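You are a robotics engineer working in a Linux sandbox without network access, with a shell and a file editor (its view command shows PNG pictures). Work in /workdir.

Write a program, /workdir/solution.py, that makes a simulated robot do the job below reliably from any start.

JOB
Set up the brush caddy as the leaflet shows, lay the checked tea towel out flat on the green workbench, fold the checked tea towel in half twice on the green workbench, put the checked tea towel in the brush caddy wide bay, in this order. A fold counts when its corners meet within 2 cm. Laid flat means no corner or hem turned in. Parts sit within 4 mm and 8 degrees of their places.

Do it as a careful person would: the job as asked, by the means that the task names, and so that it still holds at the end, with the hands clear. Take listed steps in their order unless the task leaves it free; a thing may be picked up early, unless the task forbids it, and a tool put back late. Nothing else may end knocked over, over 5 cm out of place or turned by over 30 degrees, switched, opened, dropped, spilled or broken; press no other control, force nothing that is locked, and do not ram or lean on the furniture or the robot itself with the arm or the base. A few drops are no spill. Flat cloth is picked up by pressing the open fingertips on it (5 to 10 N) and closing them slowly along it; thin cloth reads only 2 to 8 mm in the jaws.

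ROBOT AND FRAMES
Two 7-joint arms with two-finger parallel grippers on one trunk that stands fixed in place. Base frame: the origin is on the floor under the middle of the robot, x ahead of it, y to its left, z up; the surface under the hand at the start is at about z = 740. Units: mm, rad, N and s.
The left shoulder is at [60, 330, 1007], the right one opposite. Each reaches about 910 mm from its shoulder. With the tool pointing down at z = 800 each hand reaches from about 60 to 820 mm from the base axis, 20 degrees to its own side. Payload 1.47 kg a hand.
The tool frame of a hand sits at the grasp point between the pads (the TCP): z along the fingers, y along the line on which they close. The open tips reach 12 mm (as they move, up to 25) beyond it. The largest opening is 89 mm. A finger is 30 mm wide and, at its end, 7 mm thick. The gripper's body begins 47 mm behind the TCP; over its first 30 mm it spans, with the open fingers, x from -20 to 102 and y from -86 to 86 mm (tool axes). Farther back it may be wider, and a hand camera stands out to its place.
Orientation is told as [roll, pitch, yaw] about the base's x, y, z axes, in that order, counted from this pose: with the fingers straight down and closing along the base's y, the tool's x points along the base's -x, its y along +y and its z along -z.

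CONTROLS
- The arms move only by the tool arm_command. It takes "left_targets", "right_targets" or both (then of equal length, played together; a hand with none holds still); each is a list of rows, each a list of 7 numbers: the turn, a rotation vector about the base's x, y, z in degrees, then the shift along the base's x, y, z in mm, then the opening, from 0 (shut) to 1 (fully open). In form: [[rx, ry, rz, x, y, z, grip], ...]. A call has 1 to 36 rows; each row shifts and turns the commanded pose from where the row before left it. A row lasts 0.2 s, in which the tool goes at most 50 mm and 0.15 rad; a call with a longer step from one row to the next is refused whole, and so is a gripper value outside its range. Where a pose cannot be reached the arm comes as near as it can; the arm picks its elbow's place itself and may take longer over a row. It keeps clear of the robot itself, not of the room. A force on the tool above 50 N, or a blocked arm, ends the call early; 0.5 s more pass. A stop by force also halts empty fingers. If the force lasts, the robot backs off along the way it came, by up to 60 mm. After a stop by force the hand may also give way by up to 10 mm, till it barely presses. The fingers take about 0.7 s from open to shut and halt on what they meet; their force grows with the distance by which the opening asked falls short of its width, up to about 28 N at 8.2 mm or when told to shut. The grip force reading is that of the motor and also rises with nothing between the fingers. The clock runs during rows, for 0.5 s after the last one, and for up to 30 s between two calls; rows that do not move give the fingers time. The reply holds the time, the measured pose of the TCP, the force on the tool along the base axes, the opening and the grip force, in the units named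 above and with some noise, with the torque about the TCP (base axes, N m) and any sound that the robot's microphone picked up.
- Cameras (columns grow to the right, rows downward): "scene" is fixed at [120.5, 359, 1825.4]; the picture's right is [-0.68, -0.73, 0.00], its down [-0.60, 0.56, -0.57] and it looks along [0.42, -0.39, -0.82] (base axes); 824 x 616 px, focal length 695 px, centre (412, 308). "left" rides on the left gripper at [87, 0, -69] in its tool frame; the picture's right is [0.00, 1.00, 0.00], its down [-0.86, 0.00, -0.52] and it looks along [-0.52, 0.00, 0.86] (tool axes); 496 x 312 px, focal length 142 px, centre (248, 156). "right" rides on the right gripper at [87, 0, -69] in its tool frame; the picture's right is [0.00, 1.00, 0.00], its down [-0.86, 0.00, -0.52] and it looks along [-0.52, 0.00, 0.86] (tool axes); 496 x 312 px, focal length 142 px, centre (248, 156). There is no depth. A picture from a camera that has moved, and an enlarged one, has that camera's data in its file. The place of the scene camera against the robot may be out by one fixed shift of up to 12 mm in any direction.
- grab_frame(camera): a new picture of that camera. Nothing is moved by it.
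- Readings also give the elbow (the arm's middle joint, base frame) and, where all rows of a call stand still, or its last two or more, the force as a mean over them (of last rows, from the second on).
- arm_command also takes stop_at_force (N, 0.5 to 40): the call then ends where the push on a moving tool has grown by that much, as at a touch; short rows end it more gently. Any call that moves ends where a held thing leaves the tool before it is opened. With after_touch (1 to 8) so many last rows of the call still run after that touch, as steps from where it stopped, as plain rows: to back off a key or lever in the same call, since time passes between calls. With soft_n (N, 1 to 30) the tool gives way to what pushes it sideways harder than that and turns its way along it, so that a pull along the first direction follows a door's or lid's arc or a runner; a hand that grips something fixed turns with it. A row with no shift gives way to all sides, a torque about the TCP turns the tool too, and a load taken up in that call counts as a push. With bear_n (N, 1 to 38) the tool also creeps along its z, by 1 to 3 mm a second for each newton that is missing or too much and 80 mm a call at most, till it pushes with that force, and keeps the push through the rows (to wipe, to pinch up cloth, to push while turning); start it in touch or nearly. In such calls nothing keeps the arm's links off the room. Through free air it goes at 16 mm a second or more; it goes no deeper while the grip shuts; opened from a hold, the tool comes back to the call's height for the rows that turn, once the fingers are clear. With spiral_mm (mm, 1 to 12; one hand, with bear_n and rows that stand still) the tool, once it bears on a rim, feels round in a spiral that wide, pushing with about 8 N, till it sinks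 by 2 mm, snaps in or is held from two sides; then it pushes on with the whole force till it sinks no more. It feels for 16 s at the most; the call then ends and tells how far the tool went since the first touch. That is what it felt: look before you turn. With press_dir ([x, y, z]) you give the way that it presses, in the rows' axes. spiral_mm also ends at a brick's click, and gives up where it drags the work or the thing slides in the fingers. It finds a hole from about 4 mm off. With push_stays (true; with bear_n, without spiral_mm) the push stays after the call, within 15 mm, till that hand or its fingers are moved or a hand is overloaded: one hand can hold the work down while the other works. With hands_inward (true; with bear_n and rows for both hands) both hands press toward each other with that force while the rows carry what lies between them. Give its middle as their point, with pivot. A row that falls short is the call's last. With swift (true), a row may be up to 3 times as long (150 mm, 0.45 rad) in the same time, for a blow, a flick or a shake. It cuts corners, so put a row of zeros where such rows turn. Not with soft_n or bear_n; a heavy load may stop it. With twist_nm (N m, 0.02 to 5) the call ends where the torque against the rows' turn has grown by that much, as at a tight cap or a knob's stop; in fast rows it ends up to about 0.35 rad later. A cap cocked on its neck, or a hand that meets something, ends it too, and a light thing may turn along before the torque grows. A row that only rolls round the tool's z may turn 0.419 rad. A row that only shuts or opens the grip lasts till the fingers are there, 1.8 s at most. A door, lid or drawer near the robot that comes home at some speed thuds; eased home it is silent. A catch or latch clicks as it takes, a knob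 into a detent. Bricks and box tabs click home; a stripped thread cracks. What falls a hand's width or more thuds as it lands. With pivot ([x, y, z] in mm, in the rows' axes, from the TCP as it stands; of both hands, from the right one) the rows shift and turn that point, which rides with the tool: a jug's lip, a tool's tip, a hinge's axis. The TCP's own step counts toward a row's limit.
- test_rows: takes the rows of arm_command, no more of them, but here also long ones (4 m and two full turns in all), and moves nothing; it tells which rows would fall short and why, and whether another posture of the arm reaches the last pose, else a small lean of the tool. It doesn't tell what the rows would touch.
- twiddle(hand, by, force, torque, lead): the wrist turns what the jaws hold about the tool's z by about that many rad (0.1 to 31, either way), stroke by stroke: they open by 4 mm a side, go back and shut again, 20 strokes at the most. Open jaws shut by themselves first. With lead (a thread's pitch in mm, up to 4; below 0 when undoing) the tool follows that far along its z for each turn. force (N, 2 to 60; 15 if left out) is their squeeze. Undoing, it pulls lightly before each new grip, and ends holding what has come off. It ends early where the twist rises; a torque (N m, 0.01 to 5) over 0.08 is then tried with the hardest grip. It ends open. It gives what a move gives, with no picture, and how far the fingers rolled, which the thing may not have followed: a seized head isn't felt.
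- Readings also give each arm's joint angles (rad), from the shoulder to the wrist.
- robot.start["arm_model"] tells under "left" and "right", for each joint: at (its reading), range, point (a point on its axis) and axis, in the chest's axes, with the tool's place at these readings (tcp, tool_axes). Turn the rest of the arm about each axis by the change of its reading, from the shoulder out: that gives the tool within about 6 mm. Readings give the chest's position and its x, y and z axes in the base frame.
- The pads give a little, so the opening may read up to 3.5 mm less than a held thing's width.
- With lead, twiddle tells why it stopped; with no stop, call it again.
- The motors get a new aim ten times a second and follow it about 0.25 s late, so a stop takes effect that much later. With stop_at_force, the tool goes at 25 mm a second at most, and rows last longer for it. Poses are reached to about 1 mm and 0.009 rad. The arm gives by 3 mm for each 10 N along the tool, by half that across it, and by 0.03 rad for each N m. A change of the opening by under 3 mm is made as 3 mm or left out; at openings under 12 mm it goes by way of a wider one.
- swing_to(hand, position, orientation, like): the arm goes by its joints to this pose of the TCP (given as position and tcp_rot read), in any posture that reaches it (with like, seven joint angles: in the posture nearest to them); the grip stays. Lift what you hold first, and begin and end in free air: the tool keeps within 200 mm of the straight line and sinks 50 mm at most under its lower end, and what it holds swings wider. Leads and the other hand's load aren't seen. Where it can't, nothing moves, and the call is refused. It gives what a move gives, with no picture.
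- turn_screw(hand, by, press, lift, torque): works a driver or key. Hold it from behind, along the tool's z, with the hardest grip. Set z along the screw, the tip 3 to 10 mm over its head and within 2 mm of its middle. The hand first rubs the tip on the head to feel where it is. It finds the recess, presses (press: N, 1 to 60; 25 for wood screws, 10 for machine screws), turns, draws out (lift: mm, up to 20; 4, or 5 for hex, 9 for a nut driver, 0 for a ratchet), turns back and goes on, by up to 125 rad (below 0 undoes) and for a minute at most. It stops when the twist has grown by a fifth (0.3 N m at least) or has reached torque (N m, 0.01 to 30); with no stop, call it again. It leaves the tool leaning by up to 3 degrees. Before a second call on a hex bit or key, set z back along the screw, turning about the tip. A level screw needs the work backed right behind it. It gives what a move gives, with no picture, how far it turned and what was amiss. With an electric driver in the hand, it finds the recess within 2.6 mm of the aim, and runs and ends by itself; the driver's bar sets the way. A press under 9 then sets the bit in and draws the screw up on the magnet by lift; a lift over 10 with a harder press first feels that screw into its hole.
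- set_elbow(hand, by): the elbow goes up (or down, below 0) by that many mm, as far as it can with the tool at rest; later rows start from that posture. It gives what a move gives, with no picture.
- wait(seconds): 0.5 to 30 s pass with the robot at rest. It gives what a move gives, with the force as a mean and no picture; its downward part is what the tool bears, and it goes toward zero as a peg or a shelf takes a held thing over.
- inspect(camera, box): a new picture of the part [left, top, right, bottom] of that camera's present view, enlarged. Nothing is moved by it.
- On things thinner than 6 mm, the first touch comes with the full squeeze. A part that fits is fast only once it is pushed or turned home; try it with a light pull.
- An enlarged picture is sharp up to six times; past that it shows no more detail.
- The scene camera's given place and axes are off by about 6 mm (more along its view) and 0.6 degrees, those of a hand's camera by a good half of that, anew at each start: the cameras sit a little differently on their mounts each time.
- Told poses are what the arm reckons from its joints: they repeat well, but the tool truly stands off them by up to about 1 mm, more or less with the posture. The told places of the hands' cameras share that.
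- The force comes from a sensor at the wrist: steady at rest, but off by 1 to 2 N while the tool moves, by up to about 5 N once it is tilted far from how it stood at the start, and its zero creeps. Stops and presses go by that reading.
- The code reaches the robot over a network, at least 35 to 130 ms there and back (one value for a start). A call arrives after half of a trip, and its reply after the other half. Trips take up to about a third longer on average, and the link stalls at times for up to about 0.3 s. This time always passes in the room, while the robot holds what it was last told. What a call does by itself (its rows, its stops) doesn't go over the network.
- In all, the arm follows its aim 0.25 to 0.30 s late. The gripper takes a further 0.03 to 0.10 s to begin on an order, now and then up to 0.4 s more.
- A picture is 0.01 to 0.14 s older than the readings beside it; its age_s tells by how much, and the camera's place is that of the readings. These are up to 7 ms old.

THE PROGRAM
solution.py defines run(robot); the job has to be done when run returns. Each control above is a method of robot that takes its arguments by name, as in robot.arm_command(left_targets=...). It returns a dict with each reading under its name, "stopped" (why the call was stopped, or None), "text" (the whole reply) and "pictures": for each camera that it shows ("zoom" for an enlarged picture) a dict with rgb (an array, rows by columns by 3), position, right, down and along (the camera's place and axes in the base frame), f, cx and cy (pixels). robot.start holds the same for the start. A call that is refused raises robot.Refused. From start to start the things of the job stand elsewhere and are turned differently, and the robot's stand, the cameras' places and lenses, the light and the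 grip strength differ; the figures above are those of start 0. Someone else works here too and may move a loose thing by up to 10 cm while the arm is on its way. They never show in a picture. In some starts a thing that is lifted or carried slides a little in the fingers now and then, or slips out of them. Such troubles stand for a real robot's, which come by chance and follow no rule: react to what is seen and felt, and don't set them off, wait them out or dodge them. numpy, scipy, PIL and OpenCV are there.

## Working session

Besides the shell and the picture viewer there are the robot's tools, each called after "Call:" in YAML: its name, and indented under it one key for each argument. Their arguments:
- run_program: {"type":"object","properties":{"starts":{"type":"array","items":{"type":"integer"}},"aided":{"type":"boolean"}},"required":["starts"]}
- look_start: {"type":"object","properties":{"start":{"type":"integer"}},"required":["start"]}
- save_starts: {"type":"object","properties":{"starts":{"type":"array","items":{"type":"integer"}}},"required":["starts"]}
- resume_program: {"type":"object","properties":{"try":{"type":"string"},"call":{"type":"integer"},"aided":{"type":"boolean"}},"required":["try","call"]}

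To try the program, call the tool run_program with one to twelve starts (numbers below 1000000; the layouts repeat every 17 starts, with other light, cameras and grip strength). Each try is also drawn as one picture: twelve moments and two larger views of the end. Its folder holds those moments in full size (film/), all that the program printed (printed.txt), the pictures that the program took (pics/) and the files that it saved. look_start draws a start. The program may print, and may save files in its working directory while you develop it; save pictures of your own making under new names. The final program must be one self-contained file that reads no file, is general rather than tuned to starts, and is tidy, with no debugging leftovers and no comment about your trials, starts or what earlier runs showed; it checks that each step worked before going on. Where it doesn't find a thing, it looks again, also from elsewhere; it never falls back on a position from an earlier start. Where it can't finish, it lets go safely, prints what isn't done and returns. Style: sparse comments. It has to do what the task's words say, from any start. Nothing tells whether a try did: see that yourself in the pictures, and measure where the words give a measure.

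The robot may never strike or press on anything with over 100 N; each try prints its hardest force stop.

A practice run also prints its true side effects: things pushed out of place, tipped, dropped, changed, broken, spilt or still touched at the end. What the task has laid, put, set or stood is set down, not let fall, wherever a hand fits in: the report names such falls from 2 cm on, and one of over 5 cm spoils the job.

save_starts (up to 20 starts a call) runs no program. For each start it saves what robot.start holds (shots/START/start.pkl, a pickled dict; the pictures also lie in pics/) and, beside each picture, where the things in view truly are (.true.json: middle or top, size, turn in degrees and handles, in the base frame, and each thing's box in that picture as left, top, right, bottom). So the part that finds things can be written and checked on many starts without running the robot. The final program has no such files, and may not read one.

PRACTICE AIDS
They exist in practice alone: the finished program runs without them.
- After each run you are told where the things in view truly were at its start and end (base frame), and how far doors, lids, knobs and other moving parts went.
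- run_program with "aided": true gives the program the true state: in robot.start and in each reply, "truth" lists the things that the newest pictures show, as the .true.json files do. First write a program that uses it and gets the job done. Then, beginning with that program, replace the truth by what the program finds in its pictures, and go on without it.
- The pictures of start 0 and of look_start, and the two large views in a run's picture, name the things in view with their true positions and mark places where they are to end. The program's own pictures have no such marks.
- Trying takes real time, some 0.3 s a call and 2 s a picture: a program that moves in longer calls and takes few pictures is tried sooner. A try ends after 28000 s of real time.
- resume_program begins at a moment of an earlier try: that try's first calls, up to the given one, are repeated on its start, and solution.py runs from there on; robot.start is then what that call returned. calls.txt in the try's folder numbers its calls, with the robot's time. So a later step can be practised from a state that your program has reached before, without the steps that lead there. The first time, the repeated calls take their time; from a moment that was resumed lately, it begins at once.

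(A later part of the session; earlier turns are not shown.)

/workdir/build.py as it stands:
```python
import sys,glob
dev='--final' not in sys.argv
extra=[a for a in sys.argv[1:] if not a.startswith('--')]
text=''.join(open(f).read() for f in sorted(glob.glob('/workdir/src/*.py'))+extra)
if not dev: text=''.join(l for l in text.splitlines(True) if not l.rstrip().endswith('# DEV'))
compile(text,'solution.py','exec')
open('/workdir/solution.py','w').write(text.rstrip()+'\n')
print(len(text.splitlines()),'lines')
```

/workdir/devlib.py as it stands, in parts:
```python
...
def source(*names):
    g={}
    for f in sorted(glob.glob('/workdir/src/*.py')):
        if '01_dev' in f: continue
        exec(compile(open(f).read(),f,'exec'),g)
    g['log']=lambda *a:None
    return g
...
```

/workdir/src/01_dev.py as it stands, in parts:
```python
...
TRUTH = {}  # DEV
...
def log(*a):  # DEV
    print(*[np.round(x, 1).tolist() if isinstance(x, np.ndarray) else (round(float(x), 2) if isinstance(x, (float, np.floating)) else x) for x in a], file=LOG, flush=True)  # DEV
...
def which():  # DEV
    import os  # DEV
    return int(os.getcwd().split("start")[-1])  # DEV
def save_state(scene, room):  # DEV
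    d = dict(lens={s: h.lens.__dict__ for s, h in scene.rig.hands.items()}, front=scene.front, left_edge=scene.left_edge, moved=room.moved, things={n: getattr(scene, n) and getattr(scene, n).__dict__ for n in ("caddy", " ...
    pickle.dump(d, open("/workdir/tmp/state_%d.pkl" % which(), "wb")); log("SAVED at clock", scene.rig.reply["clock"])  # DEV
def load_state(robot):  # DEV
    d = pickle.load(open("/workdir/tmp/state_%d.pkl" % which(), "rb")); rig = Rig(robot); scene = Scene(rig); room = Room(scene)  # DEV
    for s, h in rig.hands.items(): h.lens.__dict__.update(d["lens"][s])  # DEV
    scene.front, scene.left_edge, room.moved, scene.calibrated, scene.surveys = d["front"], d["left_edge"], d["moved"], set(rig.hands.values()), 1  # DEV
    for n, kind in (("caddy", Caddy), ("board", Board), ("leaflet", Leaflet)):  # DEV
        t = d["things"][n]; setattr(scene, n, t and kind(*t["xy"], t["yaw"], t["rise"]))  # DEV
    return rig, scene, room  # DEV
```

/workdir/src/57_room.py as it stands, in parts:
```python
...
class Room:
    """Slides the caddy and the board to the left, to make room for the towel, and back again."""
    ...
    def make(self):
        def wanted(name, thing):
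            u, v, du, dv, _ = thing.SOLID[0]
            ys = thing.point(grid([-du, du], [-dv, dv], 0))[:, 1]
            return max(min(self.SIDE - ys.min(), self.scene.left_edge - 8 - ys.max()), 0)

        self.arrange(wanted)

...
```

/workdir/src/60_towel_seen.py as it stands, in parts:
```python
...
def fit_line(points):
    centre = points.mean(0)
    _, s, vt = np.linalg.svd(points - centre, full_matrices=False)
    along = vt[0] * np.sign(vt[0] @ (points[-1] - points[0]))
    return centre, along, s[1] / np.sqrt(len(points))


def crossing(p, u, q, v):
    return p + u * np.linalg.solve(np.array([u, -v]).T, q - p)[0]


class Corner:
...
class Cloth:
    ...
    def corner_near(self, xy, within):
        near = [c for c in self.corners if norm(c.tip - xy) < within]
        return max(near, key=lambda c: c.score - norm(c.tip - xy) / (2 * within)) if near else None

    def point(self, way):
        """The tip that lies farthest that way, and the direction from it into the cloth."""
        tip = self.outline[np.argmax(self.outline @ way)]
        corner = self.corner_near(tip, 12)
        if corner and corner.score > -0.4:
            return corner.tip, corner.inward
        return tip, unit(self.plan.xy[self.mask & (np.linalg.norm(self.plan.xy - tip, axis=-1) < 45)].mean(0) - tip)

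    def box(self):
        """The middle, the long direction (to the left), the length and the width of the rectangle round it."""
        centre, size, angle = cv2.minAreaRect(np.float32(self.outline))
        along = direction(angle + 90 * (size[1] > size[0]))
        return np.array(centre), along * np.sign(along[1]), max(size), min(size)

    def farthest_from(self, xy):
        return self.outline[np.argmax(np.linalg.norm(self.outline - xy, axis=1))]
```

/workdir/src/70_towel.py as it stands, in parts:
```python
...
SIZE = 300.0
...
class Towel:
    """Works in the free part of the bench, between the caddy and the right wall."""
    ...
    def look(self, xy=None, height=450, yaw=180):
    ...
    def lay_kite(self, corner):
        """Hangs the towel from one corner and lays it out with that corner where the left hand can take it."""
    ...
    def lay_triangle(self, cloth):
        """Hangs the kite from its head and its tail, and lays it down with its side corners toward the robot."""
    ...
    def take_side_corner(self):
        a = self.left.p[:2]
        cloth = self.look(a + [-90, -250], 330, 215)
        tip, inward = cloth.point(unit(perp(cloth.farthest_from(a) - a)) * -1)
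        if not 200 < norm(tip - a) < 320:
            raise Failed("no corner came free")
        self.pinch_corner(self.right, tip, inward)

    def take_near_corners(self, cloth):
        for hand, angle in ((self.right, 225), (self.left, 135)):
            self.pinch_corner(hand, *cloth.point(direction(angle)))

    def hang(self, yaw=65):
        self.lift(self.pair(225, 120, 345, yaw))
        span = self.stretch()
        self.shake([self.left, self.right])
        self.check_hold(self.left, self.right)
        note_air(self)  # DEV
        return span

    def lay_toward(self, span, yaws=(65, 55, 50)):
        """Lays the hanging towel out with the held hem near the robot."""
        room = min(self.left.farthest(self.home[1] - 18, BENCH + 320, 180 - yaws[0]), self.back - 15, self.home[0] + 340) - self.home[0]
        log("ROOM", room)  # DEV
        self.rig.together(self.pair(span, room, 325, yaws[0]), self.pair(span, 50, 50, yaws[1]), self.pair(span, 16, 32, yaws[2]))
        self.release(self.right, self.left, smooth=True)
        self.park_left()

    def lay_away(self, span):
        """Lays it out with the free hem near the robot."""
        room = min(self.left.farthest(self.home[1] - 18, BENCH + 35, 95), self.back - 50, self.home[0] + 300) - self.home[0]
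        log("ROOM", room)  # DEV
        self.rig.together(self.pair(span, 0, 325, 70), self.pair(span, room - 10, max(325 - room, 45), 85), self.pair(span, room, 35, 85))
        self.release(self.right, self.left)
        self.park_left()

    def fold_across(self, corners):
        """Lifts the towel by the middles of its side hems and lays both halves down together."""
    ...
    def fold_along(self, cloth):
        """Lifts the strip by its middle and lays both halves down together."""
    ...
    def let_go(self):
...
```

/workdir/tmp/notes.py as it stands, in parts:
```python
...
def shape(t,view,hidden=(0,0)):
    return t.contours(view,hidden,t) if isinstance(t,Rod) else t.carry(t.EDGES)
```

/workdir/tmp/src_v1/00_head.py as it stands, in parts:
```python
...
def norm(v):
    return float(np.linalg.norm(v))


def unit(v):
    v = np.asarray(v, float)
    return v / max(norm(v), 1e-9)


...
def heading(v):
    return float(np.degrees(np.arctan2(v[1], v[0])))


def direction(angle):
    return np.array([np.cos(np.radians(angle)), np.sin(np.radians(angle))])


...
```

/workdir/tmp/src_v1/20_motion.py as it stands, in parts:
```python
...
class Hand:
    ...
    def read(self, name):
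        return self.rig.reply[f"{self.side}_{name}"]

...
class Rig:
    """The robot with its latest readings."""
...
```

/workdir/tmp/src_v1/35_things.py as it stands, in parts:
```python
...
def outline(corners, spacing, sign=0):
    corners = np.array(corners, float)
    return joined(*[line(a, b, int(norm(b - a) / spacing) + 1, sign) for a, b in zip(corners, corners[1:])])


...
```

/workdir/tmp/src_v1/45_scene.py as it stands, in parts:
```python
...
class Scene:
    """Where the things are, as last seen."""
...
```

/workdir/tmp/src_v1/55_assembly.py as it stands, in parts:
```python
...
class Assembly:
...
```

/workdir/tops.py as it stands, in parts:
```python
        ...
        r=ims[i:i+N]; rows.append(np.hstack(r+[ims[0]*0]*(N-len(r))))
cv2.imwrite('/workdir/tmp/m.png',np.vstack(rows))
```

```bash
cd /workdir; python3 - <<'E'
s=open('src/60_towel_seen.py').read()
s=s.replace('''    def farthest_from(self, xy):''','''    def quad(self):
        """The four lines that fit the outline, as their crossings: far left, near left, near right, far right."""
        n = len(self.outline)
        ends = [np.argmax(self.outline @ direction(heading(self.box()[1]) % 90 // 45 * -90 + heading(self.box()[1]) % 90 + a))
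                for a in (45, 135, 225, 315)]
        sides = []
        for a, b in zip(ends, np.roll(ends, -1)):
            length = max((b - a) % n, 10)
            sides.append(fit_line(self.outline[(a + np.arange(length // 10, length - length // 10)) % n])[:2])
        return np.array([crossing(*sides[k - 1], *sides[k]) if abs(sides[k - 1][1] @ sides[k][1]) < 0.9 else self.outline[ends[k]]
                         for k in range(4)])

    def gap(self, xy):
        return float(np.linalg.norm(self.outline - xy, axis=1).min())

    def farthest_from(self, xy):''')
open('src/60_towel_seen.py','w').write(s)
E
cat > exp/g0.py <<'E'
def guard(fn):
    def run(robot):
        try: fn(robot)
        except Exception as e:
            import traceback
            print("FAILED",repr(e)); log("FAILED",repr(e)); log(traceback.format_exc())
    return run
def begin(robot):
    if robot.start['clock']>1: rig,S,R=load_state(robot)
    else:
        rig=Rig(robot); S=Scene(rig); A=Assembly(S); R=Room(S)
        print("LEFT", A.run())
        R.make(); save_state(S,R)
    return rig,S,R,Towel(S)
def mark(rig,name):
    log("MARK",name,rig.reply['clock']); TRUTH['label']=name
def opened(): return TRUTH['checked tea towel']['lies_open']
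E
cat > exp/g2.py <<'E'
def spread(T,until):
    last=None; rig=T.rig; n=0
    while rig.reply['clock']<until:
      try:
        n+=1
        cl=T.look()
        if cl.area>0.6*SIZE**2:
            q=cl.quad(); log("QUAD",q,np.linalg.norm(q-np.roll(q,-1,0),axis=1),[round(cl.gap(p)) for p in q],cl.area/SIZE**2)
            if opened()>=0.93: return cl
            near=[cl.corner_near(cl.point(direction(a))[0],12) for a in (135,225)]
            clean=all(c and c.score>-0.35 for c in near) and norm(near[0].tip-near[1].tip)>255
            mark(rig,'toward' if clean else 'away'); last='near'
            T.take_near_corners(cl); span=T.hang()
            T.lay_toward(span) if clean else T.lay_away(span)
            continue
        head=cl.point(direction(100))[0]; tail=cl.farthest_from(head)
        if last=='kite' and norm(head-tail)>372:
            last='tri'; mark(rig,'tri'); T.lay_triangle(cl); T.take_side_corner(); mark(rig,'first'); T.lay_toward(T.hang())
            continue
        if last=='kite': c=Corner(cl.point(unit(tail-head))[0],[cl.point(unit(tail-head))[1]]*2,0)
        else:
            good=[c for c in cl.corners if c.score>-0.4] or cl.corners[:1]
            c=min(good,key=lambda c:c.tip[1])
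        last='kite'; mark(rig,'kite'); T.lay_kite(c)
      except Failed as e:
        log("TROUBLE",e); last=None; T.let_go()
@guard
def run(robot):
    rig,S,R,T=begin(robot)
    until=rig.reply['clock']+330
    TRUTH['shake']=which()%2
    while True:
        cl=spread(T,until)
        if cl is None: break
        try:
            mark(rig,'fold1'); T.fold_across(cl.quad()); cl=T.look()
            mark(rig,'fold2'); T.fold_along(cl); cl=T.look()
        except Failed as e:
            log("TROUBLE",e); T.let_go()
        if rig.reply['clock']>until-100: break
E
python3 build.py exp/g0.py exp/g2.py; python3 - <<'E'
import devlib,numpy as np,cv2
g=devlib.source()
# quad ordering check on a synthetic square
for ang in (-30,-5,5,30):
    C=g['Cloth'].__new__(g['Cloth']); R=g['turn'](g['UP'],ang)[:2,:2]
    P=np.array([[150,150],[-150,150],[-150,-150],[150,-150]])@R.T
    C.outline=np.vstack([np.linspace(P[i],P[(i+1)%4],300,endpoint=False) for i in range(4)])
    print(ang,C.quad().round().tolist())
E
```

```text
2068 lines
-30 [[205.0, 55.0], [-55.0, 205.0], [-205.0, -55.0], [55.0, -205.0]]
-5 [[163.0, 136.0], [-136.0, 163.0], [-163.0, -136.0], [136.0, -163.0]]
5 [[136.0, 163.0], [-163.0, 136.0], [-136.0, -163.0], [163.0, -136.0]]
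30 [[55.0, 205.0], [-205.0, 55.0], [-55.0, -205.0], [205.0, -55.0]]
```

Call:
run_program:
  starts: [0,1,2,3,4,6,7,8,10,12,13,15]
  aided: true

```text
start 0: the program ran to its end; ended at 762 s after 461 calls; force stops 1, the hardest at 50 N; side effects: cad handle on the floor; cad brush yellow on the floor; cad brush blue on the floor; cad base is still touched; picture: runs/048_start0/film.png
truly, at the start (base frame, mm): brush caddy middle [373.0, -60.0, 760.0], turned -93.0 degrees; caddy handle middle [628.0, -101.0, 791.0], turned -89.0 degrees; red tube middle [538.0, 24.0, 783.0], turned -89.0 degrees; red stencil brush middle [593.0, -25.0, 811.0], turned -89.0 degrees; paste stick middle [549.0, -78.0, 787.0], turned -89.0 degrees; yellow tube middle [539.0, -26.0, 783.0], turned -89.0 degrees; yellow stencil brush middle [591.0, 75.0, 811.0], turned -89.0 degrees; paste stick middle [573.0, -131.0, 787.0], turned -131.0 degrees; blue tube middle [695.0, 72.0, 754.0], turned -91.0 degrees; blue stencil brush middle [592.0, 25.0, 811.0], turned -89.0 degrees; paste stick middle [555.0, -242.0, 752.0], turned -175.0 degrees; checked tea towel middle [547.0, -355.0, 762.0], its own corners [[506.0, -242.0, 741.0], [490.0, -346.0, 741.0], [536.0, -460.0, 741.0], [560.0, -295.0, 748.0]], 20% lying open; green workbench top [648.0, -298.0, 740.0], turned -90.0 degrees; brush caddy wide bay top [376.0, -5.0, 748.0], turned -93.0 degrees; brush board middle [579.0, -50.0, 758.0], turned -89.0 degrees; small yellow t-shirt middle [519.0, 437.0, 772.0], its own corners (two of the hem, then the upper outer ends) [[428.0, 407.0, 746.0], [515.0, 399.0, 742.0], [593.0, 366.0, 743.0], [487.0, 532.0, 741.0]], the middle of its top edge [608.0, 483.0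, 747.0], 23% lying open
truly, at the end (base frame, mm): brush caddy middle [207.0, 10.0, 760.0], turned -37.0 degrees; caddy handle middle [224.0, -486.0, 736.0], turned -125.0 degrees; red tube middle [386.0, -279.0, 754.0], turned -31.0 degrees; red stencil brush middle [428.0, -276.0, 748.0], turned -15.0 degrees; paste stick middle [44.0, -187.0, 58.0], turned 68.0 degrees; yellow tube middle [268.0, -36.0, 785.0], turned 38.0 degrees; yellow stencil brush middle [126.0, -461.0, 8.0], turned 128.0 degrees; paste stick middle [486.0, 36.0, 753.0], turned -156.0 degrees; blue tube middle [278.0, -329.0, 754.0], turned 158.0 degrees; blue stencil brush middle [89.0, -370.0, 8.0], turned 58.0 degrees; paste stick middle [416.0, 339.0, 752.0], turned -65.0 degrees; checked tea towel middle [391.0, -491.0, 755.0], its own corners [[346.0, -326.0, 741.0], [452.0, -525.0, 751.0], [432.0, -647.0, 745.0], [450.0, -533.0, 777.0]], 32% lying open; green workbench top [648.0, -298.0, 740.0], turned -90.0 degrees; brush board middle [581.0, -47.0, 758.0], turned -89.0 degrees; caddy leaflet middle [770.0, -174.0, 873.0], turned -88.0 degrees
LEFT []

start 1: the program ran to its end; ended at 842 s after 511 calls; force stops 1, the hardest at 50 N; side effects: none; picture: runs/048_start1/film.png
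truly, at the start (base frame, mm): brush caddy middle [334.0, -55.0, 760.0], turned -93.0 degrees; caddy handle middle [581.0, -160.0, 791.0], turned -90.0 degrees; red tube middle [493.0, -33.0, 783.0], turned -90.0 degrees; red stencil brush middle [547.0, -83.0, 811.0], turned -90.0 degrees; paste stick middle [503.0, -136.0, 787.0], turned -90.0 degrees; yellow tube middle [493.0, -83.0, 783.0], turned -90.0 degrees; yellow stencil brush middle [547.0, 17.0, 811.0], turned -90.0 degrees; paste stick middle [547.0, -209.0, 787.0], turned -32.0 degrees; blue tube middle [627.0, 70.0, 754.0], turned -51.0 degrees; blue stencil brush middle [547.0, -33.0, 811.0], turned -90.0 degrees; paste stick middle [527.0, -301.0, 752.0], turned -179.0 degrees; checked tea towel middle [369.0, -456.0, 766.0], its own corners [[366.0, -346.0, 741.0], [330.0, -458.0, 742.0], [370.0, -567.0, 741.0], [374.0, -387.0, 781.0]], 18% lying open; green workbench top [598.0, -348.0, 740.0], turned -90.0 degrees; brush caddy wide bay top [337.0, 0.0, 748.0], turned -93.0 degrees; small yellow t-shirt middle [469.0, 387.0, 772.0], its own corners (two of the hem, then the upper outer ends) [[378.0, 357.0, 746.0], [465.0, 349.0, 742.0], [543.0, 316.0, 743.0], [437.0, 482.0, 741.0]], the middle of its top edge [558.0, 433.0, 747.0], 23% lying open; brush board middle [533.0, -108.0, 758.0], turned -90.0 degrees
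truly, at the end (base frame, mm): brush caddy middle [309.0, -53.0, 760.0], turned -101.0 degrees; caddy handle middle [301.0, -98.0, 793.0], turned 169.0 degrees; red tube middle [358.0, -148.0, 788.0], turned 36.0 degrees; red stencil brush middle [366.0, -160.0, 824.0], turned -82.0 degrees; paste stick middle [227.0, -164.0, 789.0], turned -127.0 degrees; yellow tube middle [295.0, -127.0, 785.0], turned -22.0 degrees; yellow stencil brush middle [294.0, -127.0, 827.0], turned -129.0 degrees; paste stick middle [346.0, -186.0, 789.0], turned -114.0 degrees; blue tube middle [235.0, -116.0, 785.0], turned -156.0 degrees; blue stencil brush middle [236.0, -117.0, 827.0], turned -113.0 degrees; paste stick middle [287.0, -175.0, 789.0], turned 31.0 degrees; checked tea towel middle [467.0, -340.0, 746.0], its own corners [[347.0, -229.0, 741.0], [550.0, -262.0, 745.0], [457.0, -464.0, 748.0], [337.0, -337.0, 757.0]], 53% lying open; green workbench top [598.0, -348.0, 740.0], turned -90.0 degrees; brush caddy wide bay top [320.0, 1.0, 748.0], turned -101.0 degrees; brush board middle [533.0, -39.0, 758.0], turned -90.0 degrees; caddy leaflet middle [783.0, -318.0, 873.0], turned -92.0 degrees
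Looking again: the paste stick slipped out.
LEFT []

start 2: the program ran to its end; ended at 769 s after 473 calls; force stops 0; side effects: none; picture: runs/048_start2/film.png
truly, at the start (base frame, mm): brush caddy middle [332.0, -84.0, 760.0], turned -94.0 degrees; caddy handle middle [583.0, -126.0, 791.0], turned -88.0 degrees; red tube middle [491.0, -3.0, 783.0], turned -88.0 degrees; red stencil brush middle [546.0, -51.0, 811.0], turned -88.0 degrees; paste stick middle [515.0, -102.0, 787.0], turned -134.0 degrees; yellow tube middle [492.0, -53.0, 783.0], turned -88.0 degrees; yellow stencil brush middle [543.0, 49.0, 811.0], turned -88.0 degrees; paste stick middle [506.0, -157.0, 787.0], turned -88.0 degrees; blue tube middle [647.0, 35.0, 754.0], turned -89.0 degrees; blue stencil brush middle [545.0, -1.0, 811.0], turned -88.0 degrees; paste stick middle [473.0, -315.0, 781.0], turned -117.0 degrees; checked tea towel middle [397.0, -476.0, 761.0], its own corners [[375.0, -360.0, 741.0], [356.0, -478.0, 741.0], [386.0, -593.0, 741.0], [409.0, -405.0, 761.0]], 20% lying open; green workbench top [598.0, -348.0, 740.0], turned -90.0 degrees; brush caddy wide bay top [336.0, -29.0, 748.0], turned -94.0 degrees; caddy leaflet middle [734.0, -432.0, 873.0], turned -86.0 degrees; brush board middle [533.0, -76.0, 758.0], turned -88.0 degrees
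truly, at the end (base frame, mm): brush caddy middle [331.0, -28.0, 760.0], turned -95.0 degrees; caddy handle middle [327.0, -74.0, 793.0], turned 175.0 degrees; red tube middle [385.0, -109.0, 785.0], turned 47.0 degrees; red stencil brush middle [385.0, -110.0, 827.0], turned -89.0 degrees; paste stick middle [262.0, -147.0, 789.0], turned -150.0 degrees; yellow tube middle [326.0, -104.0, 785.0], turned 0.0 degrees; yellow stencil brush middle [327.0, -104.0, 827.0], turned -119.0 degrees; paste stick middle [321.0, -152.0, 789.0], turned -119.0 degrees; blue tube middle [266.0, -99.0, 785.0], turned -79.0 degrees; blue stencil brush middle [266.0, -98.0, 827.0], turned -104.0 degrees; paste stick middle [381.0, -159.0, 789.0], turned 168.0 degrees; checked tea towel middle [411.0, -470.0, 746.0], its own corners [[477.0, -547.0, 753.0], [488.0, -545.0, 747.0], [472.0, -545.0, 742.0], [478.0, -522.0, 751.0]], 26% lying open; green workbench top [598.0, -348.0, 740.0], turned -90.0 degrees; brush caddy wide bay top [336.0, 27.0, 748.0], turned -95.0 degrees; brush board middle [533.0, -38.0, 758.0], turned -88.0 degrees
LEFT []

start 3: the program ran to its end; ended at 814 s after 510 calls; force stops 0; side effects: none; picture: runs/048_start3/film.png
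truly, at the start (base frame, mm): brush caddy middle [335.0, -114.0, 760.0], turned -89.0 degrees; caddy handle middle [578.0, -140.0, 791.0], turned -93.0 degrees; red tube middle [496.0, -10.0, 783.0], turned -93.0 degrees; red stencil brush middle [548.0, -62.0, 811.0], turned -93.0 degrees; paste stick middle [597.0, 36.0, 787.0], turned 62.0 degrees; yellow tube middle [494.0, -60.0, 783.0], turned -93.0 degrees; yellow stencil brush middle [552.0, 38.0, 811.0], turned -93.0 degrees; paste stick middle [533.0, -120.0, 787.0], turned 26.0 degrees; blue tube middle [533.0, -229.0, 783.0], turned 145.0 degrees; blue stencil brush middle [550.0, -12.0, 811.0], turned -93.0 degrees; paste stick middle [473.0, -302.0, 781.0], turned 68.0 degrees; checked tea towel middle [395.0, -482.0, 762.0], its own corners [[369.0, -366.0, 741.0], [351.0, -477.0, 741.0], [389.0, -580.0, 741.0], [406.0, -409.0, 747.0]], 18% lying open; green workbench top [598.0, -348.0, 740.0], turned -90.0 degrees; brush caddy wide bay top [334.0, -59.0, 748.0], turned -89.0 degrees; brush board middle [533.0, -86.0, 758.0], turned -93.0 degrees; small yellow t-shirt middle [469.0, 387.0, 772.0], its own corners (two of the hem, then the upper outer ends) [[378.0, 357.0, 746.0], [465.0, 349.0, 742.0], [543.0, 316.0, 743.0], [437.0, 482.0, 741.0]], the middle of its top edge [558.0, 433.0, 747.0], 23% lying open
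truly, at the end (base frame, mm): brush caddy middle [334.0, -32.0, 760.0], turned -89.0 degrees; caddy handle middle [335.0, -78.0, 793.0], turned -179.0 degrees; red tube middle [396.0, -112.0, 787.0], turned 43.0 degrees; red stencil brush middle [398.0, -123.0, 826.0], turned -72.0 degrees; paste stick middle [278.0, -159.0, 789.0], turned 17.0 degrees; yellow tube middle [336.0, -109.0, 785.0], turned -17.0 degrees; yellow stencil brush middle [335.0, -107.0, 827.0], turned -123.0 degrees; paste stick middle [336.0, -158.0, 789.0], turned -65.0 degrees; blue tube middle [276.0, -109.0, 785.0], turned 160.0 degrees; blue stencil brush middle [277.0, -110.0, 827.0], turned -107.0 degrees; paste stick middle [397.0, -157.0, 789.0], turned 8.0 degrees; checked tea towel middle [428.0, -478.0, 745.0], its own corners [[510.0, -537.0, 741.0], [504.0, -528.0, 767.0], [498.0, -554.0, 749.0], [494.0, -556.0, 741.0]], 26% lying open; green workbench top [598.0, -348.0, 740.0], turned -90.0 degrees; brush caddy wide bay top [333.0, 23.0, 748.0], turned -89.0 degrees; brush board middle [532.0, -38.0, 758.0], turned -93.0 degrees
Looking again: not all parts are in sight.
LEFT []

start 4: the program ran to its end; ended at 724 s after 439 calls; force stops 0; side effects: none; picture: runs/048_start4/film.png
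truly, at the start (base frame, mm): brush caddy middle [385.0, -44.0, 760.0], turned -87.0 degrees; caddy handle middle [638.0, -50.0, 791.0], turned -91.0 degrees; red tube middle [553.0, 78.0, 783.0], turned -91.0 degrees; red stencil brush middle [606.0, 27.0, 811.0], turned -91.0 degrees; paste stick middle [567.0, -82.0, 787.0], turned 87.0 degrees; yellow tube middle [552.0, 28.0, 783.0], turned -91.0 degrees; yellow stencil brush middle [608.0, 127.0, 811.0], turned -91.0 degrees; paste stick middle [598.0, -132.0, 787.0], turned -86.0 degrees; blue tube middle [652.0, 114.0, 783.0], turned -35.0 degrees; blue stencil brush middle [607.0, 77.0, 811.0], turned -91.0 degrees; paste stick middle [546.0, -270.0, 781.0], turned -51.0 degrees; checked tea towel middle [530.0, -431.0, 764.0], its own corners [[520.0, -322.0, 741.0], [489.0, -436.0, 741.0], [532.0, -534.0, 741.0], [507.0, -369.0, 771.0]], 16% lying open; green workbench top [648.0, -248.0, 740.0], turned -90.0 degrees; brush caddy wide bay top [383.0, 11.0, 748.0], turned -87.0 degrees; brush board middle [592.0, 3.0, 758.0], turned -91.0 degrees; small yellow t-shirt middle [519.0, 487.0, 772.0], its own corners (two of the hem, then the upper outer ends) [[428.0, 457.0, 746.0], [515.0, 449.0, 742.0], [593.0, 416.0, 743.0], [487.0, 582.0, 741.0]], the middle of its top edge [608.0, 533.0, 747.0], 23% lying open
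truly, at the end (base frame, mm): brush caddy middle [398.0, -16.0, 760.0], turned -97.0 degrees; caddy handle middle [391.0, -61.0, 793.0], turned 173.0 degrees; red tube middle [448.0, -93.0, 788.0], turned 33.0 degrees; red stencil brush middle [450.0, -83.0, 826.0], turned -84.0 degrees; paste stick middle [324.0, -134.0, 789.0], turned 38.0 degrees; yellow tube middle [389.0, -83.0, 788.0], turned -25.0 degrees; yellow stencil brush middle [389.0, -75.0, 826.0], turned -161.0 degrees; paste stick middle [442.0, -149.0, 789.0], turned -168.0 degrees; blue tube middle [328.0, -78.0, 788.0], turned -98.0 degrees; blue stencil brush middle [324.0, -66.0, 825.0], turned -178.0 degrees; paste stick middle [382.0, -141.0, 789.0], turned -130.0 degrees; checked tea towel middle [513.0, -383.0, 745.0], its own corners [[415.0, -211.0, 748.0], [591.0, -278.0, 747.0], [574.0, -548.0, 750.0], [355.0, -517.0, 741.0]], 75% lying open; green workbench top [648.0, -248.0, 740.0], turned -90.0 degrees; brush caddy wide bay top [404.0, 38.0, 748.0], turned -97.0 degrees; brush board middle [592.0, 3.0, 758.0], turned -91.0 degrees; caddy leaflet middle [830.0, -194.0, 873.0], turned -75.0 degrees
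LEFT []

start 6: the program ran to its end; ended at 1111 s after 656 calls; force stops 0; side effects: none; picture: runs/048_start6/film.png
truly, at the start (base frame, mm): brush caddy middle [344.0, -123.0, 760.0], turned -94.0 degrees; caddy handle middle [595.0, -183.0, 791.0], turned -87.0 degrees; red tube middle [500.0, -61.0, 783.0], turned -87.0 degrees; red stencil brush middle [557.0, -108.0, 811.0], turned -87.0 degrees; paste stick middle [505.0, -157.0, 787.0], turned -67.0 degrees; yellow tube middle [503.0, -111.0, 783.0], turned -87.0 degrees; yellow stencil brush middle [551.0, -8.0, 811.0], turned -87.0 degrees; paste stick middle [588.0, -4.0, 787.0], turned 82.0 degrees; blue tube middle [497.0, -11.0, 783.0], turned -87.0 degrees; blue stencil brush middle [554.0, -58.0, 811.0], turned -87.0 degrees; paste stick middle [496.0, -329.0, 781.0], turned -145.0 degrees; checked tea towel middle [468.0, -423.0, 764.0], its own corners [[427.0, -321.0, 741.0], [417.0, -426.0, 741.0], [457.0, -519.0, 741.0], [458.0, -352.0, 766.0]], 18% lying open; green workbench top [598.0, -348.0, 740.0], turned -90.0 degrees; brush caddy wide bay top [347.0, -68.0, 748.0], turned -94.0 degrees; brush board middle [544.0, -133.0, 758.0], turned -87.0 degrees; small yellow t-shirt middle [469.0, 387.0, 772.0], its own corners (two of the hem, then the upper outer ends) [[378.0, 357.0, 746.0], [465.0, 349.0, 742.0], [543.0, 316.0, 743.0], [437.0, 482.0, 741.0]], the middle of its top edge [558.0, 433.0, 747.0], 23% lying open
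truly, at the end (base frame, mm): brush caddy middle [342.0, -81.0, 760.0], turned -92.0 degrees; caddy handle middle [622.0, -179.0, 791.0], turned -81.0 degrees; red tube middle [509.0, -69.0, 783.0], turned -81.0 degrees; red stencil brush middle [570.0, -110.0, 811.0], turned -81.0 degrees; paste stick middle [523.0, -164.0, 787.0], turned -62.0 degrees; yellow tube middle [517.0, -118.0, 783.0], turned -81.0 degrees; yellow stencil brush middle [555.0, -11.0, 811.0], turned -81.0 degrees; paste stick middle [591.0, -4.0, 787.0], turned 88.0 degrees; blue tube middle [501.0, -19.0, 783.0], turned -81.0 degrees; blue stencil brush middle [563.0, -60.0, 811.0], turned -81.0 degrees; paste stick middle [439.0, -793.0, 753.0], turned 80.0 degrees; checked tea towel middle [414.0, -372.0, 748.0], its own corners [[277.0, -242.0, 749.0], [293.0, -483.0, 741.0], [566.0, -499.0, 741.0], [474.0, -345.0, 747.0]], 66% lying open; green workbench top [598.0, -348.0, 740.0], turned -90.0 degrees; brush caddy wide bay top [344.0, -26.0, 748.0], turned -92.0 degrees; brush board middle [560.0, -137.0, 758.0], turned -81.0 degrees
Looking again: not all parts are in sight.
Looking again: not all parts are in sight.
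Looking again: not all parts are in sight.
Looking again: not all parts are in sight.
Looking again: not all parts are in sight.
Looking again: not all parts are in sight.
Looking again: not all parts are in sight.
Looking again: no blue tube is in sight and in reach.
Looking again: no blue tube is in sight and in reach.
Looking again: no blue tube is in sight and in reach.
LEFT ['blue tube', 'yellow tube', 'red tube', 'blue brush', 'yellow brush', 'red brush', 'paste stick', 'paste stick', 'paste stick', 'handle']

start 7: the program ran to its end; ended at 722 s after 400 calls; force stops 0; side effects: cad brush blue on the floor; cad base is still touched; picture: runs/048_start7/film.png
truly, at the start (base frame, mm): brush caddy middle [371.0, -101.0, 761.0], turned -92.0 degrees; caddy handle middle [633.0, -92.0, 791.0], turned -88.0 degrees; red tube middle [637.0, 95.0, 783.0], turned -5.0 degrees; red stencil brush middle [596.0, -16.0, 811.0], turned -88.0 degrees; paste stick middle [529.0, -88.0, 787.0], turned -86.0 degrees; yellow tube middle [542.0, -18.0, 783.0], turned -88.0 degrees; yellow stencil brush middle [592.0, 84.0, 811.0], turned -88.0 degrees; paste stick middle [597.0, -88.0, 787.0], turned 92.0 degrees; blue tube middle [538.0, 82.0, 783.0], turned -88.0 degrees; blue stencil brush middle [594.0, 34.0, 811.0], turned -88.0 degrees; paste stick middle [543.0, -276.0, 781.0], turned 168.0 degrees; checked tea towel middle [437.0, -359.0, 763.0], its own corners [[466.0, -254.0, 740.0], [408.0, -361.0, 741.0], [436.0, -459.0, 741.0], [380.0, -380.0, 753.0]], 16% lying open; green workbench top [648.0, -298.0, 740.0], turned -90.0 degrees; brush caddy wide bay top [373.0, -46.0, 749.0], turned -92.0 degrees; small yellow t-shirt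 middle [519.0, 437.0, 772.0], its own corners (two of the hem, then the upper outer ends) [[428.0, 407.0, 746.0], [515.0, 398.0, 742.0], [594.0, 366.0, 743.0], [487.0, 532.0, 741.0]], the middle of its top edge [608.0, 483.0, 747.0], 23% lying open; brush board middle [583.0, -41.0, 758.0], turned -88.0 degrees
truly, at the end (base frame, mm): brush caddy middle [389.0, 85.0, 1019.0], turned -69.0 degrees; caddy handle middle [396.0, 49.0, 973.0], turned -169.0 degrees; red tube middle [452.0, 66.0, 935.0], turned 22.0 degrees; red stencil brush middle [492.0, -621.0, 748.0], turned -94.0 degrees; paste stick middle [333.0, -236.0, 753.0], turned 158.0 degrees; yellow tube middle [394.0, 55.0, 937.0], turned 3.0 degrees; yellow stencil brush middle [446.0, -270.0, 748.0], turned -10.0 degrees; paste stick middle [476.0, -309.0, 753.0], turned -172.0 degrees; blue tube middle [336.0, 44.0, 938.0], turned 6.0 degrees; blue stencil brush middle [-18.0, -336.0, 8.0], turned 135.0 degrees; paste stick middle [385.0, 119.0, 753.0], turned -176.0 degrees; checked tea towel middle [416.0, -452.0, 753.0], its own corners [[431.0, -643.0, 773.0], [360.0, -511.0, 742.0], [374.0, -241.0, 742.0], [467.0, -475.0, 746.0]], 32% lying open; green workbench top [648.0, -298.0, 740.0], turned -90.0 degrees; brush caddy wide bay top [386.0, 98.0, 1074.0], turned -69.0 degrees; brush board middle [583.0, -41.0, 758.0], turned -88.0 degrees; caddy leaflet middle [821.0, -213.0, 873.0], turned -80.0 degrees
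LEFT []

start 8: the program ran to its end; ended at 758 s after 465 calls; force stops 0; side effects: none; picture: runs/048_start8/film.png
truly, at the start (base frame, mm): brush caddy middle [382.0, -82.0, 760.0], turned -86.0 degrees; caddy handle middle [631.0, -110.0, 791.0], turned -90.0 degrees; red tube middle [543.0, 17.0, 783.0], turned -90.0 degrees; red stencil brush middle [597.0, -33.0, 811.0], turned -90.0 degrees; paste stick middle [589.0, -85.0, 787.0], turned 156.0 degrees; yellow tube middle [543.0, -33.0, 783.0], turned -90.0 degrees; yellow stencil brush middle [597.0, 67.0, 811.0], turned -90.0 degrees; paste stick middle [553.0, -138.0, 787.0], turned -90.0 degrees; blue tube middle [703.0, 74.0, 754.0], turned -96.0 degrees; blue stencil brush middle [597.0, 17.0, 811.0], turned -90.0 degrees; paste stick middle [567.0, -261.0, 781.0], turned 5.0 degrees; checked tea towel middle [468.0, -439.0, 761.0], its own corners [[432.0, -319.0, 741.0], [421.0, -436.0, 741.0], [453.0, -550.0, 741.0], [480.0, -382.0, 742.0]], 20% lying open; green workbench top [648.0, -298.0, 740.0], turned -90.0 degrees; brush caddy wide bay top [379.0, -27.0, 748.0], turned -86.0 degrees; small yellow t-shirt middle [519.0, 437.0, 772.0], its own corners (two of the hem, then the upper outer ends) [[428.0, 407.0, 746.0], [515.0, 399.0, 742.0], [593.0, 366.0, 743.0], [487.0, 532.0, 741.0]], the middle of its top edge [608.0, 483.0, 747.0], 23% lying open; brush board middle [583.0, -58.0, 758.0], turned -90.0 degrees
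truly, at the end (base frame, mm): brush caddy middle [383.0, -29.0, 760.0], turned -86.0 degrees; caddy handle middle [385.0, -75.0, 793.0], turned -176.0 degrees; red tube middle [448.0, -100.0, 785.0], turned 136.0 degrees; red stencil brush middle [446.0, -101.0, 827.0], turned -75.0 degrees; paste stick middle [331.0, -158.0, 789.0], turned 81.0 degrees; yellow tube middle [387.0, -105.0, 785.0], turned -11.0 degrees; yellow stencil brush middle [389.0, -105.0, 827.0], turned -120.0 degrees; paste stick middle [452.0, -150.0, 789.0], turned -165.0 degrees; blue tube middle [328.0, -108.0, 785.0], turned -143.0 degrees; blue stencil brush middle [327.0, -109.0, 827.0], turned -105.0 degrees; paste stick middle [392.0, -154.0, 789.0], turned -85.0 degrees; checked tea towel middle [424.0, -482.0, 747.0], its own corners [[487.0, -546.0, 747.0], [490.0, -549.0, 754.0], [516.0, -551.0, 742.0], [455.0, -565.0, 753.0]], 28% lying open; green workbench top [648.0, -298.0, 740.0], turned -90.0 degrees; brush caddy wide bay top [379.0, 26.0, 748.0], turned -86.0 degrees; brush board middle [582.0, -41.0, 758.0], turned -89.0 degrees
LEFT []

start 10: the program ran to its end; ended at 841 s after 516 calls; force stops 0; side effects: none; picture: runs/048_start10/film.png
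truly, at the start (base frame, mm): brush caddy middle [330.0, -152.0, 760.0], turned -88.0 degrees; caddy handle middle [581.0, -210.0, 791.0], turned -90.0 degrees; red tube middle [540.0, -183.0, 783.0], turned -33.0 degrees; red stencil brush middle [547.0, -133.0, 811.0], turned -90.0 degrees; paste stick middle [586.0, -17.0, 787.0], turned 156.0 degrees; yellow tube middle [652.0, -35.0, 754.0], turned 95.0 degrees; yellow stencil brush middle [547.0, -33.0, 811.0], turned -90.0 degrees; paste stick middle [503.0, -238.0, 787.0], turned -90.0 degrees; blue tube middle [493.0, -33.0, 783.0], turned -90.0 degrees; blue stencil brush middle [547.0, -83.0, 811.0], turned -90.0 degrees; paste stick middle [517.0, -416.0, 781.0], turned 28.0 degrees; checked tea towel middle [475.0, -541.0, 763.0], its own corners [[434.0, -424.0, 741.0], [423.0, -546.0, 741.0], [454.0, -649.0, 743.0], [475.0, -495.0, 777.0]], 21% lying open; green workbench top [598.0, -398.0, 740.0], turned -90.0 degrees; brush caddy wide bay top [327.0, -97.0, 748.0], turned -88.0 degrees; brush board middle [533.0, -158.0, 758.0], turned -90.0 degrees; small yellow t-shirt middle [469.0, 337.0, 772.0], its own corners (two of the hem, then the upper outer ends) [[378.0, 307.0, 746.0], [465.0, 299.0, 742.0], [543.0, 266.0, 743.0], [437.0, 432.0, 741.0]], the middle of its top edge [558.0, 383.0, 747.0], 23% lying open
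truly, at the end (base frame, mm): brush caddy middle [325.0, -30.0, 760.0], turned -88.0 degrees; caddy handle middle [327.0, -77.0, 793.0], turned -178.0 degrees; red tube middle [387.0, -112.0, 788.0], turned 133.0 degrees; red stencil brush middle [386.0, -125.0, 825.0], turned -92.0 degrees; paste stick middle [269.0, -156.0, 789.0], turned 113.0 degrees; yellow tube middle [328.0, -107.0, 785.0], turned 126.0 degrees; yellow stencil brush middle [327.0, -107.0, 827.0], turned -120.0 degrees; paste stick middle [388.0, -153.0, 789.0], turned -165.0 degrees; blue tube middle [268.0, -109.0, 785.0], turned 14.0 degrees; blue stencil brush middle [267.0, -110.0, 827.0], turned -120.0 degrees; paste stick middle [330.0, -156.0, 789.0], turned -32.0 degrees; checked tea towel middle [474.0, -396.0, 745.0], its own corners [[324.0, -537.0, 752.0], [358.0, -258.0, 741.0], [631.0, -268.0, 760.0], [564.0, -494.0, 749.0]], 81% lying open; green workbench top [598.0, -398.0, 740.0], turned -90.0 degrees; brush caddy wide bay top [323.0, 25.0, 748.0], turned -88.0 degrees; caddy leaflet middle [745.0, -431.0, 873.0], turned -82.0 degrees; brush board middle [525.0, -37.0, 758.0], turned -88.0 degrees
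LEFT []

start 12: the program ran to its end; ended at 694 s after 426 calls; force stops 0; side effects: none; picture: runs/048_start12/film.png
truly, at the start (base frame, mm): brush caddy middle [326.0, 20.0, 760.0], turned -90.0 degrees; caddy handle middle [574.0, -73.0, 791.0], turned -89.0 degrees; red tube middle [522.0, -38.0, 783.0], turned 165.0 degrees; red stencil brush middle [539.0, 3.0, 811.0], turned -89.0 degrees; paste stick middle [516.0, -97.0, 787.0], turned 75.0 degrees; yellow tube middle [577.0, 118.0, 783.0], turned 94.0 degrees; yellow stencil brush middle [538.0, 103.0, 811.0], turned -89.0 degrees; paste stick middle [539.0, -162.0, 787.0], turned 27.0 degrees; blue tube middle [514.0, 183.0, 754.0], turned 177.0 degrees; blue stencil brush middle [538.0, 53.0, 811.0], turned -89.0 degrees; paste stick middle [450.0, -208.0, 781.0], turned -74.0 degrees; checked tea towel middle [430.0, -387.0, 764.0], its own corners [[405.0, -275.0, 741.0], [386.0, -383.0, 741.0], [425.0, -487.0, 741.0], [416.0, -331.0, 779.0]], 18% lying open; green workbench top [598.0, -248.0, 740.0], turned -90.0 degrees; brush caddy wide bay top [326.0, 75.0, 748.0], turned -90.0 degrees; small yellow t-shirt middle [469.0, 487.0, 772.0], its own corners (two of the hem, then the upper outer ends) [[378.0, 457.0, 746.0], [465.0, 448.0, 742.0], [544.0, 416.0, 743.0], [437.0, 582.0, 741.0]], the middle of its top edge [558.0, 533.0, 747.0], 23% lying open; brush board middle [525.0, -22.0, 758.0], turned -89.0 degrees
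truly, at the end (base frame, mm): brush caddy middle [325.0, 20.0, 760.0], turned -90.0 degrees; caddy handle middle [325.0, -26.0, 793.0], turned -180.0 degrees; red tube middle [386.0, -55.0, 785.0], turned -119.0 degrees; red stencil brush middle [385.0, -54.0, 827.0], turned -105.0 degrees; paste stick middle [265.0, -104.0, 789.0], turned 45.0 degrees; yellow tube middle [325.0, -56.0, 785.0], turned 49.0 degrees; yellow stencil brush middle [326.0, -56.0, 827.0], turned -119.0 degrees; paste stick middle [386.0, -105.0, 789.0], turned -63.0 degrees; blue tube middle [265.0, -56.0, 785.0], turned 139.0 degrees; blue stencil brush middle [264.0, -54.0, 827.0], turned -104.0 degrees; checked tea towel middle [509.0, -413.0, 744.0], its own corners [[364.0, -568.0, 746.0], [576.0, -545.0, 752.0], [584.0, -255.0, 748.0], [385.0, -251.0, 742.0]], 80% lying open; green workbench top [598.0, -248.0, 740.0], turned -90.0 degrees; brush caddy wide bay top [325.0, 75.0, 748.0], turned -90.0 degrees; brush board middle [526.0, -22.0, 758.0], turned -89.0 degrees; caddy leaflet middle [782.0, -228.0, 873.0], turned -91.0 degrees
LEFT []

start 13: the program ran to its end; ended at 800 s after 480 calls; force stops 0; side effects: none; picture: runs/048_start13/film.png
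truly, at the start (base frame, mm): brush caddy middle [430.0, -126.0, 760.0], turned 87.0 degrees; caddy handle middle [681.0, -160.0, 791.0], turned -90.0 degrees; red tube middle [593.0, -33.0, 783.0], turned -90.0 degrees; red stencil brush middle [647.0, -83.0, 811.0], turned -90.0 degrees; paste stick middle [576.0, -111.0, 787.0], turned -172.0 degrees; yellow tube middle [647.0, -231.0, 783.0], turned -91.0 degrees; yellow stencil brush middle [647.0, 17.0, 811.0], turned -90.0 degrees; paste stick middle [581.0, -224.0, 787.0], turned 119.0 degrees; blue tube middle [593.0, 17.0, 783.0], turned -90.0 degrees; blue stencil brush middle [647.0, -33.0, 811.0], turned -90.0 degrees; paste stick middle [603.0, -383.0, 781.0], turned 27.0 degrees; checked tea towel middle [566.0, -444.0, 762.0], its own corners [[559.0, -327.0, 741.0], [524.0, -436.0, 741.0], [550.0, -545.0, 741.0], [552.0, -392.0, 774.0]], 18% lying open; green workbench top [698.0, -348.0, 740.0], turned -90.0 degrees; brush caddy wide bay top [427.0, -181.0, 748.0], turned 87.0 degrees; brush board middle [633.0, -108.0, 758.0], turned -90.0 degrees; small yellow t-shirt middle [569.0, 387.0, 772.0], its own corners (two of the hem, then the upper outer ends) [[478.0, 357.0, 746.0], [565.0, 349.0, 742.0], [643.0, 316.0, 743.0], [537.0, 482.0, 741.0]], the middle of its top edge [658.0, 433.0, 747.0], 23% lying open
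truly, at the end (base frame, mm): brush caddy middle [431.0, -30.0, 760.0], turned 87.0 degrees; caddy handle middle [432.0, 16.0, 793.0], turned 177.0 degrees; red tube middle [374.0, 49.0, 785.0], turned 45.0 degrees; red stencil brush middle [375.0, 49.0, 827.0], turned -60.0 degrees; paste stick middle [376.0, 99.0, 789.0], turned -128.0 degrees; yellow tube middle [435.0, 46.0, 785.0], turned -61.0 degrees; yellow stencil brush middle [433.0, 47.0, 827.0], turned -105.0 degrees; paste stick middle [496.0, 93.0, 789.0], turned 164.0 degrees; blue tube middle [494.0, 43.0, 785.0], turned 178.0 degrees; blue stencil brush middle [492.0, 43.0, 827.0], turned -75.0 degrees; paste stick middle [437.0, 96.0, 789.0], turned 102.0 degrees; checked tea towel middle [453.0, -477.0, 745.0], its own corners [[514.0, -556.0, 750.0], [537.0, -557.0, 746.0], [526.0, -555.0, 741.0], [498.0, -525.0, 741.0]], 28% lying open; green workbench top [698.0, -348.0, 740.0], turned -90.0 degrees; brush caddy wide bay top [428.0, -85.0, 748.0], turned 87.0 degrees; brush board middle [631.0, -40.0, 758.0], turned -90.0 degrees
LEFT []

start 15: the program ran to its end; ended at 769 s after 464 calls; force stops 0; side effects: none; picture: runs/048_start15/film.png
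truly, at the start (base frame, mm): brush caddy middle [335.0, -107.0, 760.0], turned -85.0 degrees; caddy handle middle [581.0, -210.0, 791.0], turned -90.0 degrees; red tube middle [493.0, -83.0, 783.0], turned -90.0 degrees; red stencil brush middle [547.0, -133.0, 811.0], turned -90.0 degrees; paste stick middle [503.0, -186.0, 787.0], turned -90.0 degrees; yellow tube middle [493.0, -133.0, 783.0], turned -90.0 degrees; yellow stencil brush middle [547.0, -33.0, 811.0], turned -90.0 degrees; paste stick middle [526.0, -267.0, 787.0], turned -132.0 degrees; blue tube middle [493.0, -33.0, 783.0], turned -90.0 degrees; blue stencil brush middle [547.0, -83.0, 811.0], turned -90.0 degrees; paste stick middle [491.0, -461.0, 781.0], turned -45.0 degrees; checked tea towel middle [427.0, -458.0, 767.0], its own corners [[428.0, -340.0, 741.0], [414.0, -465.0, 741.0], [470.0, -546.0, 741.0], [354.0, -422.0, 743.0]], 19% lying open; green workbench top [598.0, -398.0, 740.0], turned -90.0 degrees; brush caddy wide bay top [330.0, -53.0, 748.0], turned -85.0 degrees; caddy leaflet middle [754.0, -270.0, 873.0], turned -102.0 degrees; small yellow t-shirt middle [469.0, 337.0, 772.0], its own corners (two of the hem, then the upper outer ends) [[378.0, 307.0, 746.0], [465.0, 299.0, 742.0], [543.0, 266.0, 743.0], [437.0, 432.0, 741.0]], the middle of its top edge [558.0, 383.0, 747.0], 23% lying open
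truly, at the end (base frame, mm): brush caddy middle [334.0, -27.0, 760.0], turned -85.0 degrees; caddy handle middle [338.0, -73.0, 804.0], turned -175.0 degrees; red tube middle [401.0, -97.0, 785.0], turned 45.0 degrees; red stencil brush middle [400.0, -96.0, 827.0], turned -74.0 degrees; paste stick middle [285.0, -157.0, 789.0], turned -165.0 degrees; yellow tube middle [341.0, -102.0, 785.0], turned -14.0 degrees; yellow stencil brush middle [340.0, -103.0, 827.0], turned -119.0 degrees; paste stick middle [344.0, -151.0, 789.0], turned 139.0 degrees; blue tube middle [281.0, -108.0, 785.0], turned 180.0 degrees; blue stencil brush middle [280.0, -108.0, 827.0], turned -105.0 degrees; paste stick middle [405.0, -146.0, 789.0], turned -90.0 degrees; checked tea towel middle [375.0, -427.0, 747.0], its own corners [[278.0, -526.0, 756.0], [268.0, -277.0, 745.0], [292.0, -528.0, 744.0], [566.0, -506.0, 758.0]], 44% lying open; green workbench top [598.0, -398.0, 740.0], turned -90.0 degrees; brush caddy wide bay top [329.0, 28.0, 748.0], turned -85.0 degrees; brush board middle [530.0, -40.0, 758.0], turned -90.0 degrees; small yellow t-shirt middle [469.0, 337.0, 772.0], its own corners (two of the hem, then the upper outer ends) [[378.0, 307.0, 746.0], [465.0, 299.0, 742.0], [543.0, 266.0, 743.0], [437.0, 432.0, 741.0]], the middle of its top edge [558.0, 383.0, 747.0], 23% lying open
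LEFT []
```

```bash
cd /workdir; cat > cl.sh <<'E'
#!/bin/bash
# cl.sh RUN START : condensed cloth log
awk '/^SITE/{p=1} p' /workdir/runs/$1_start$2/log.txt | grep -v '^   \.' | grep -E "${3:-.}" | sed -e 's/\.0\b//g' -e 's/, /,/g' | cut -c1-${4:-130}
E
chmod +x cl.sh; python3 - <<'E'
import glob,cv2,numpy as np
rows=[]
for s in (0,1,2,3,4,7):
    ims=[]
    for f in sorted(glob.glob(f'runs/048_start{s}/top*.png'))[:11]:
        im=cv2.imread(f); im=im[:, :560]; c=np.zeros((470,560,3),np.uint8); im=im[-470:]; c[-im.shape[0]:,:im.shape[1]]=im; ims.append(cv2.resize(c,(196,165),interpolation=cv2.INTER_AREA))
    cv2.putText(ims[0],str(s),(2,16),0,.6,(255,255,255),2); rows.append(np.hstack(ims+[ims[0]*0]*(11-len(ims))))
for s in (8,10,12,13,15):
    ims=[]
    for f in sorted(glob.glob(f'runs/048_start{s}/top*.png'))[:11]:
        im=cv2.imread(f); im=im[:, :560]; c=np.zeros((470,560,3),np.uint8); im=im[-470:]; c[-im.shape[0]:,:im.shape[1]]=im; ims.append(cv2.resize(c,(196,165),interpolation=cv2.INTER_AREA))
    cv2.putText(ims[0],str(s),(2,16),0,.6,(255,255,255),2); rows.append(np.hstack(ims+[ims[0]*0]*(11-len(ims))))
cv2.imwrite('tmp/m.png',np.vstack(rows))
E
for s in 0 1 7; do echo == $s; ./cl.sh 048 $s "MARK|TROUBLE|SITE" | tr '\n' ';'; done
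```

```text
== 0
SITE [295,-245] 677.21;MARK kite 410.9;MARK tri 450.9;TROUBLE the towel is out of reach;MARK kite 492.4;MARK kite 524.4;MARK kite 559.2;MARK tri 595.6;MARK first 645;MARK away 679.8;MARK kite 730.4;== 1
SITE [295,-245] 681.29;MARK kite 492.4;MARK kite 532.6;MARK tri 573.6;MARK first 639.1;MARK away 676.2;MARK away 729.3;MARK toward 782.7;TROUBLE the fingers missed the towel;== 7
SITE [295,-245] 722.49;MARK kite 390.4;MARK kite 436.3;MARK tri 471.3;TROUBLE the towel is out of reach;MARK kite 511.9;MARK kite 555.9;MARK kite 593.3;MARK kite 634.8;MARK kite 671.5;
```

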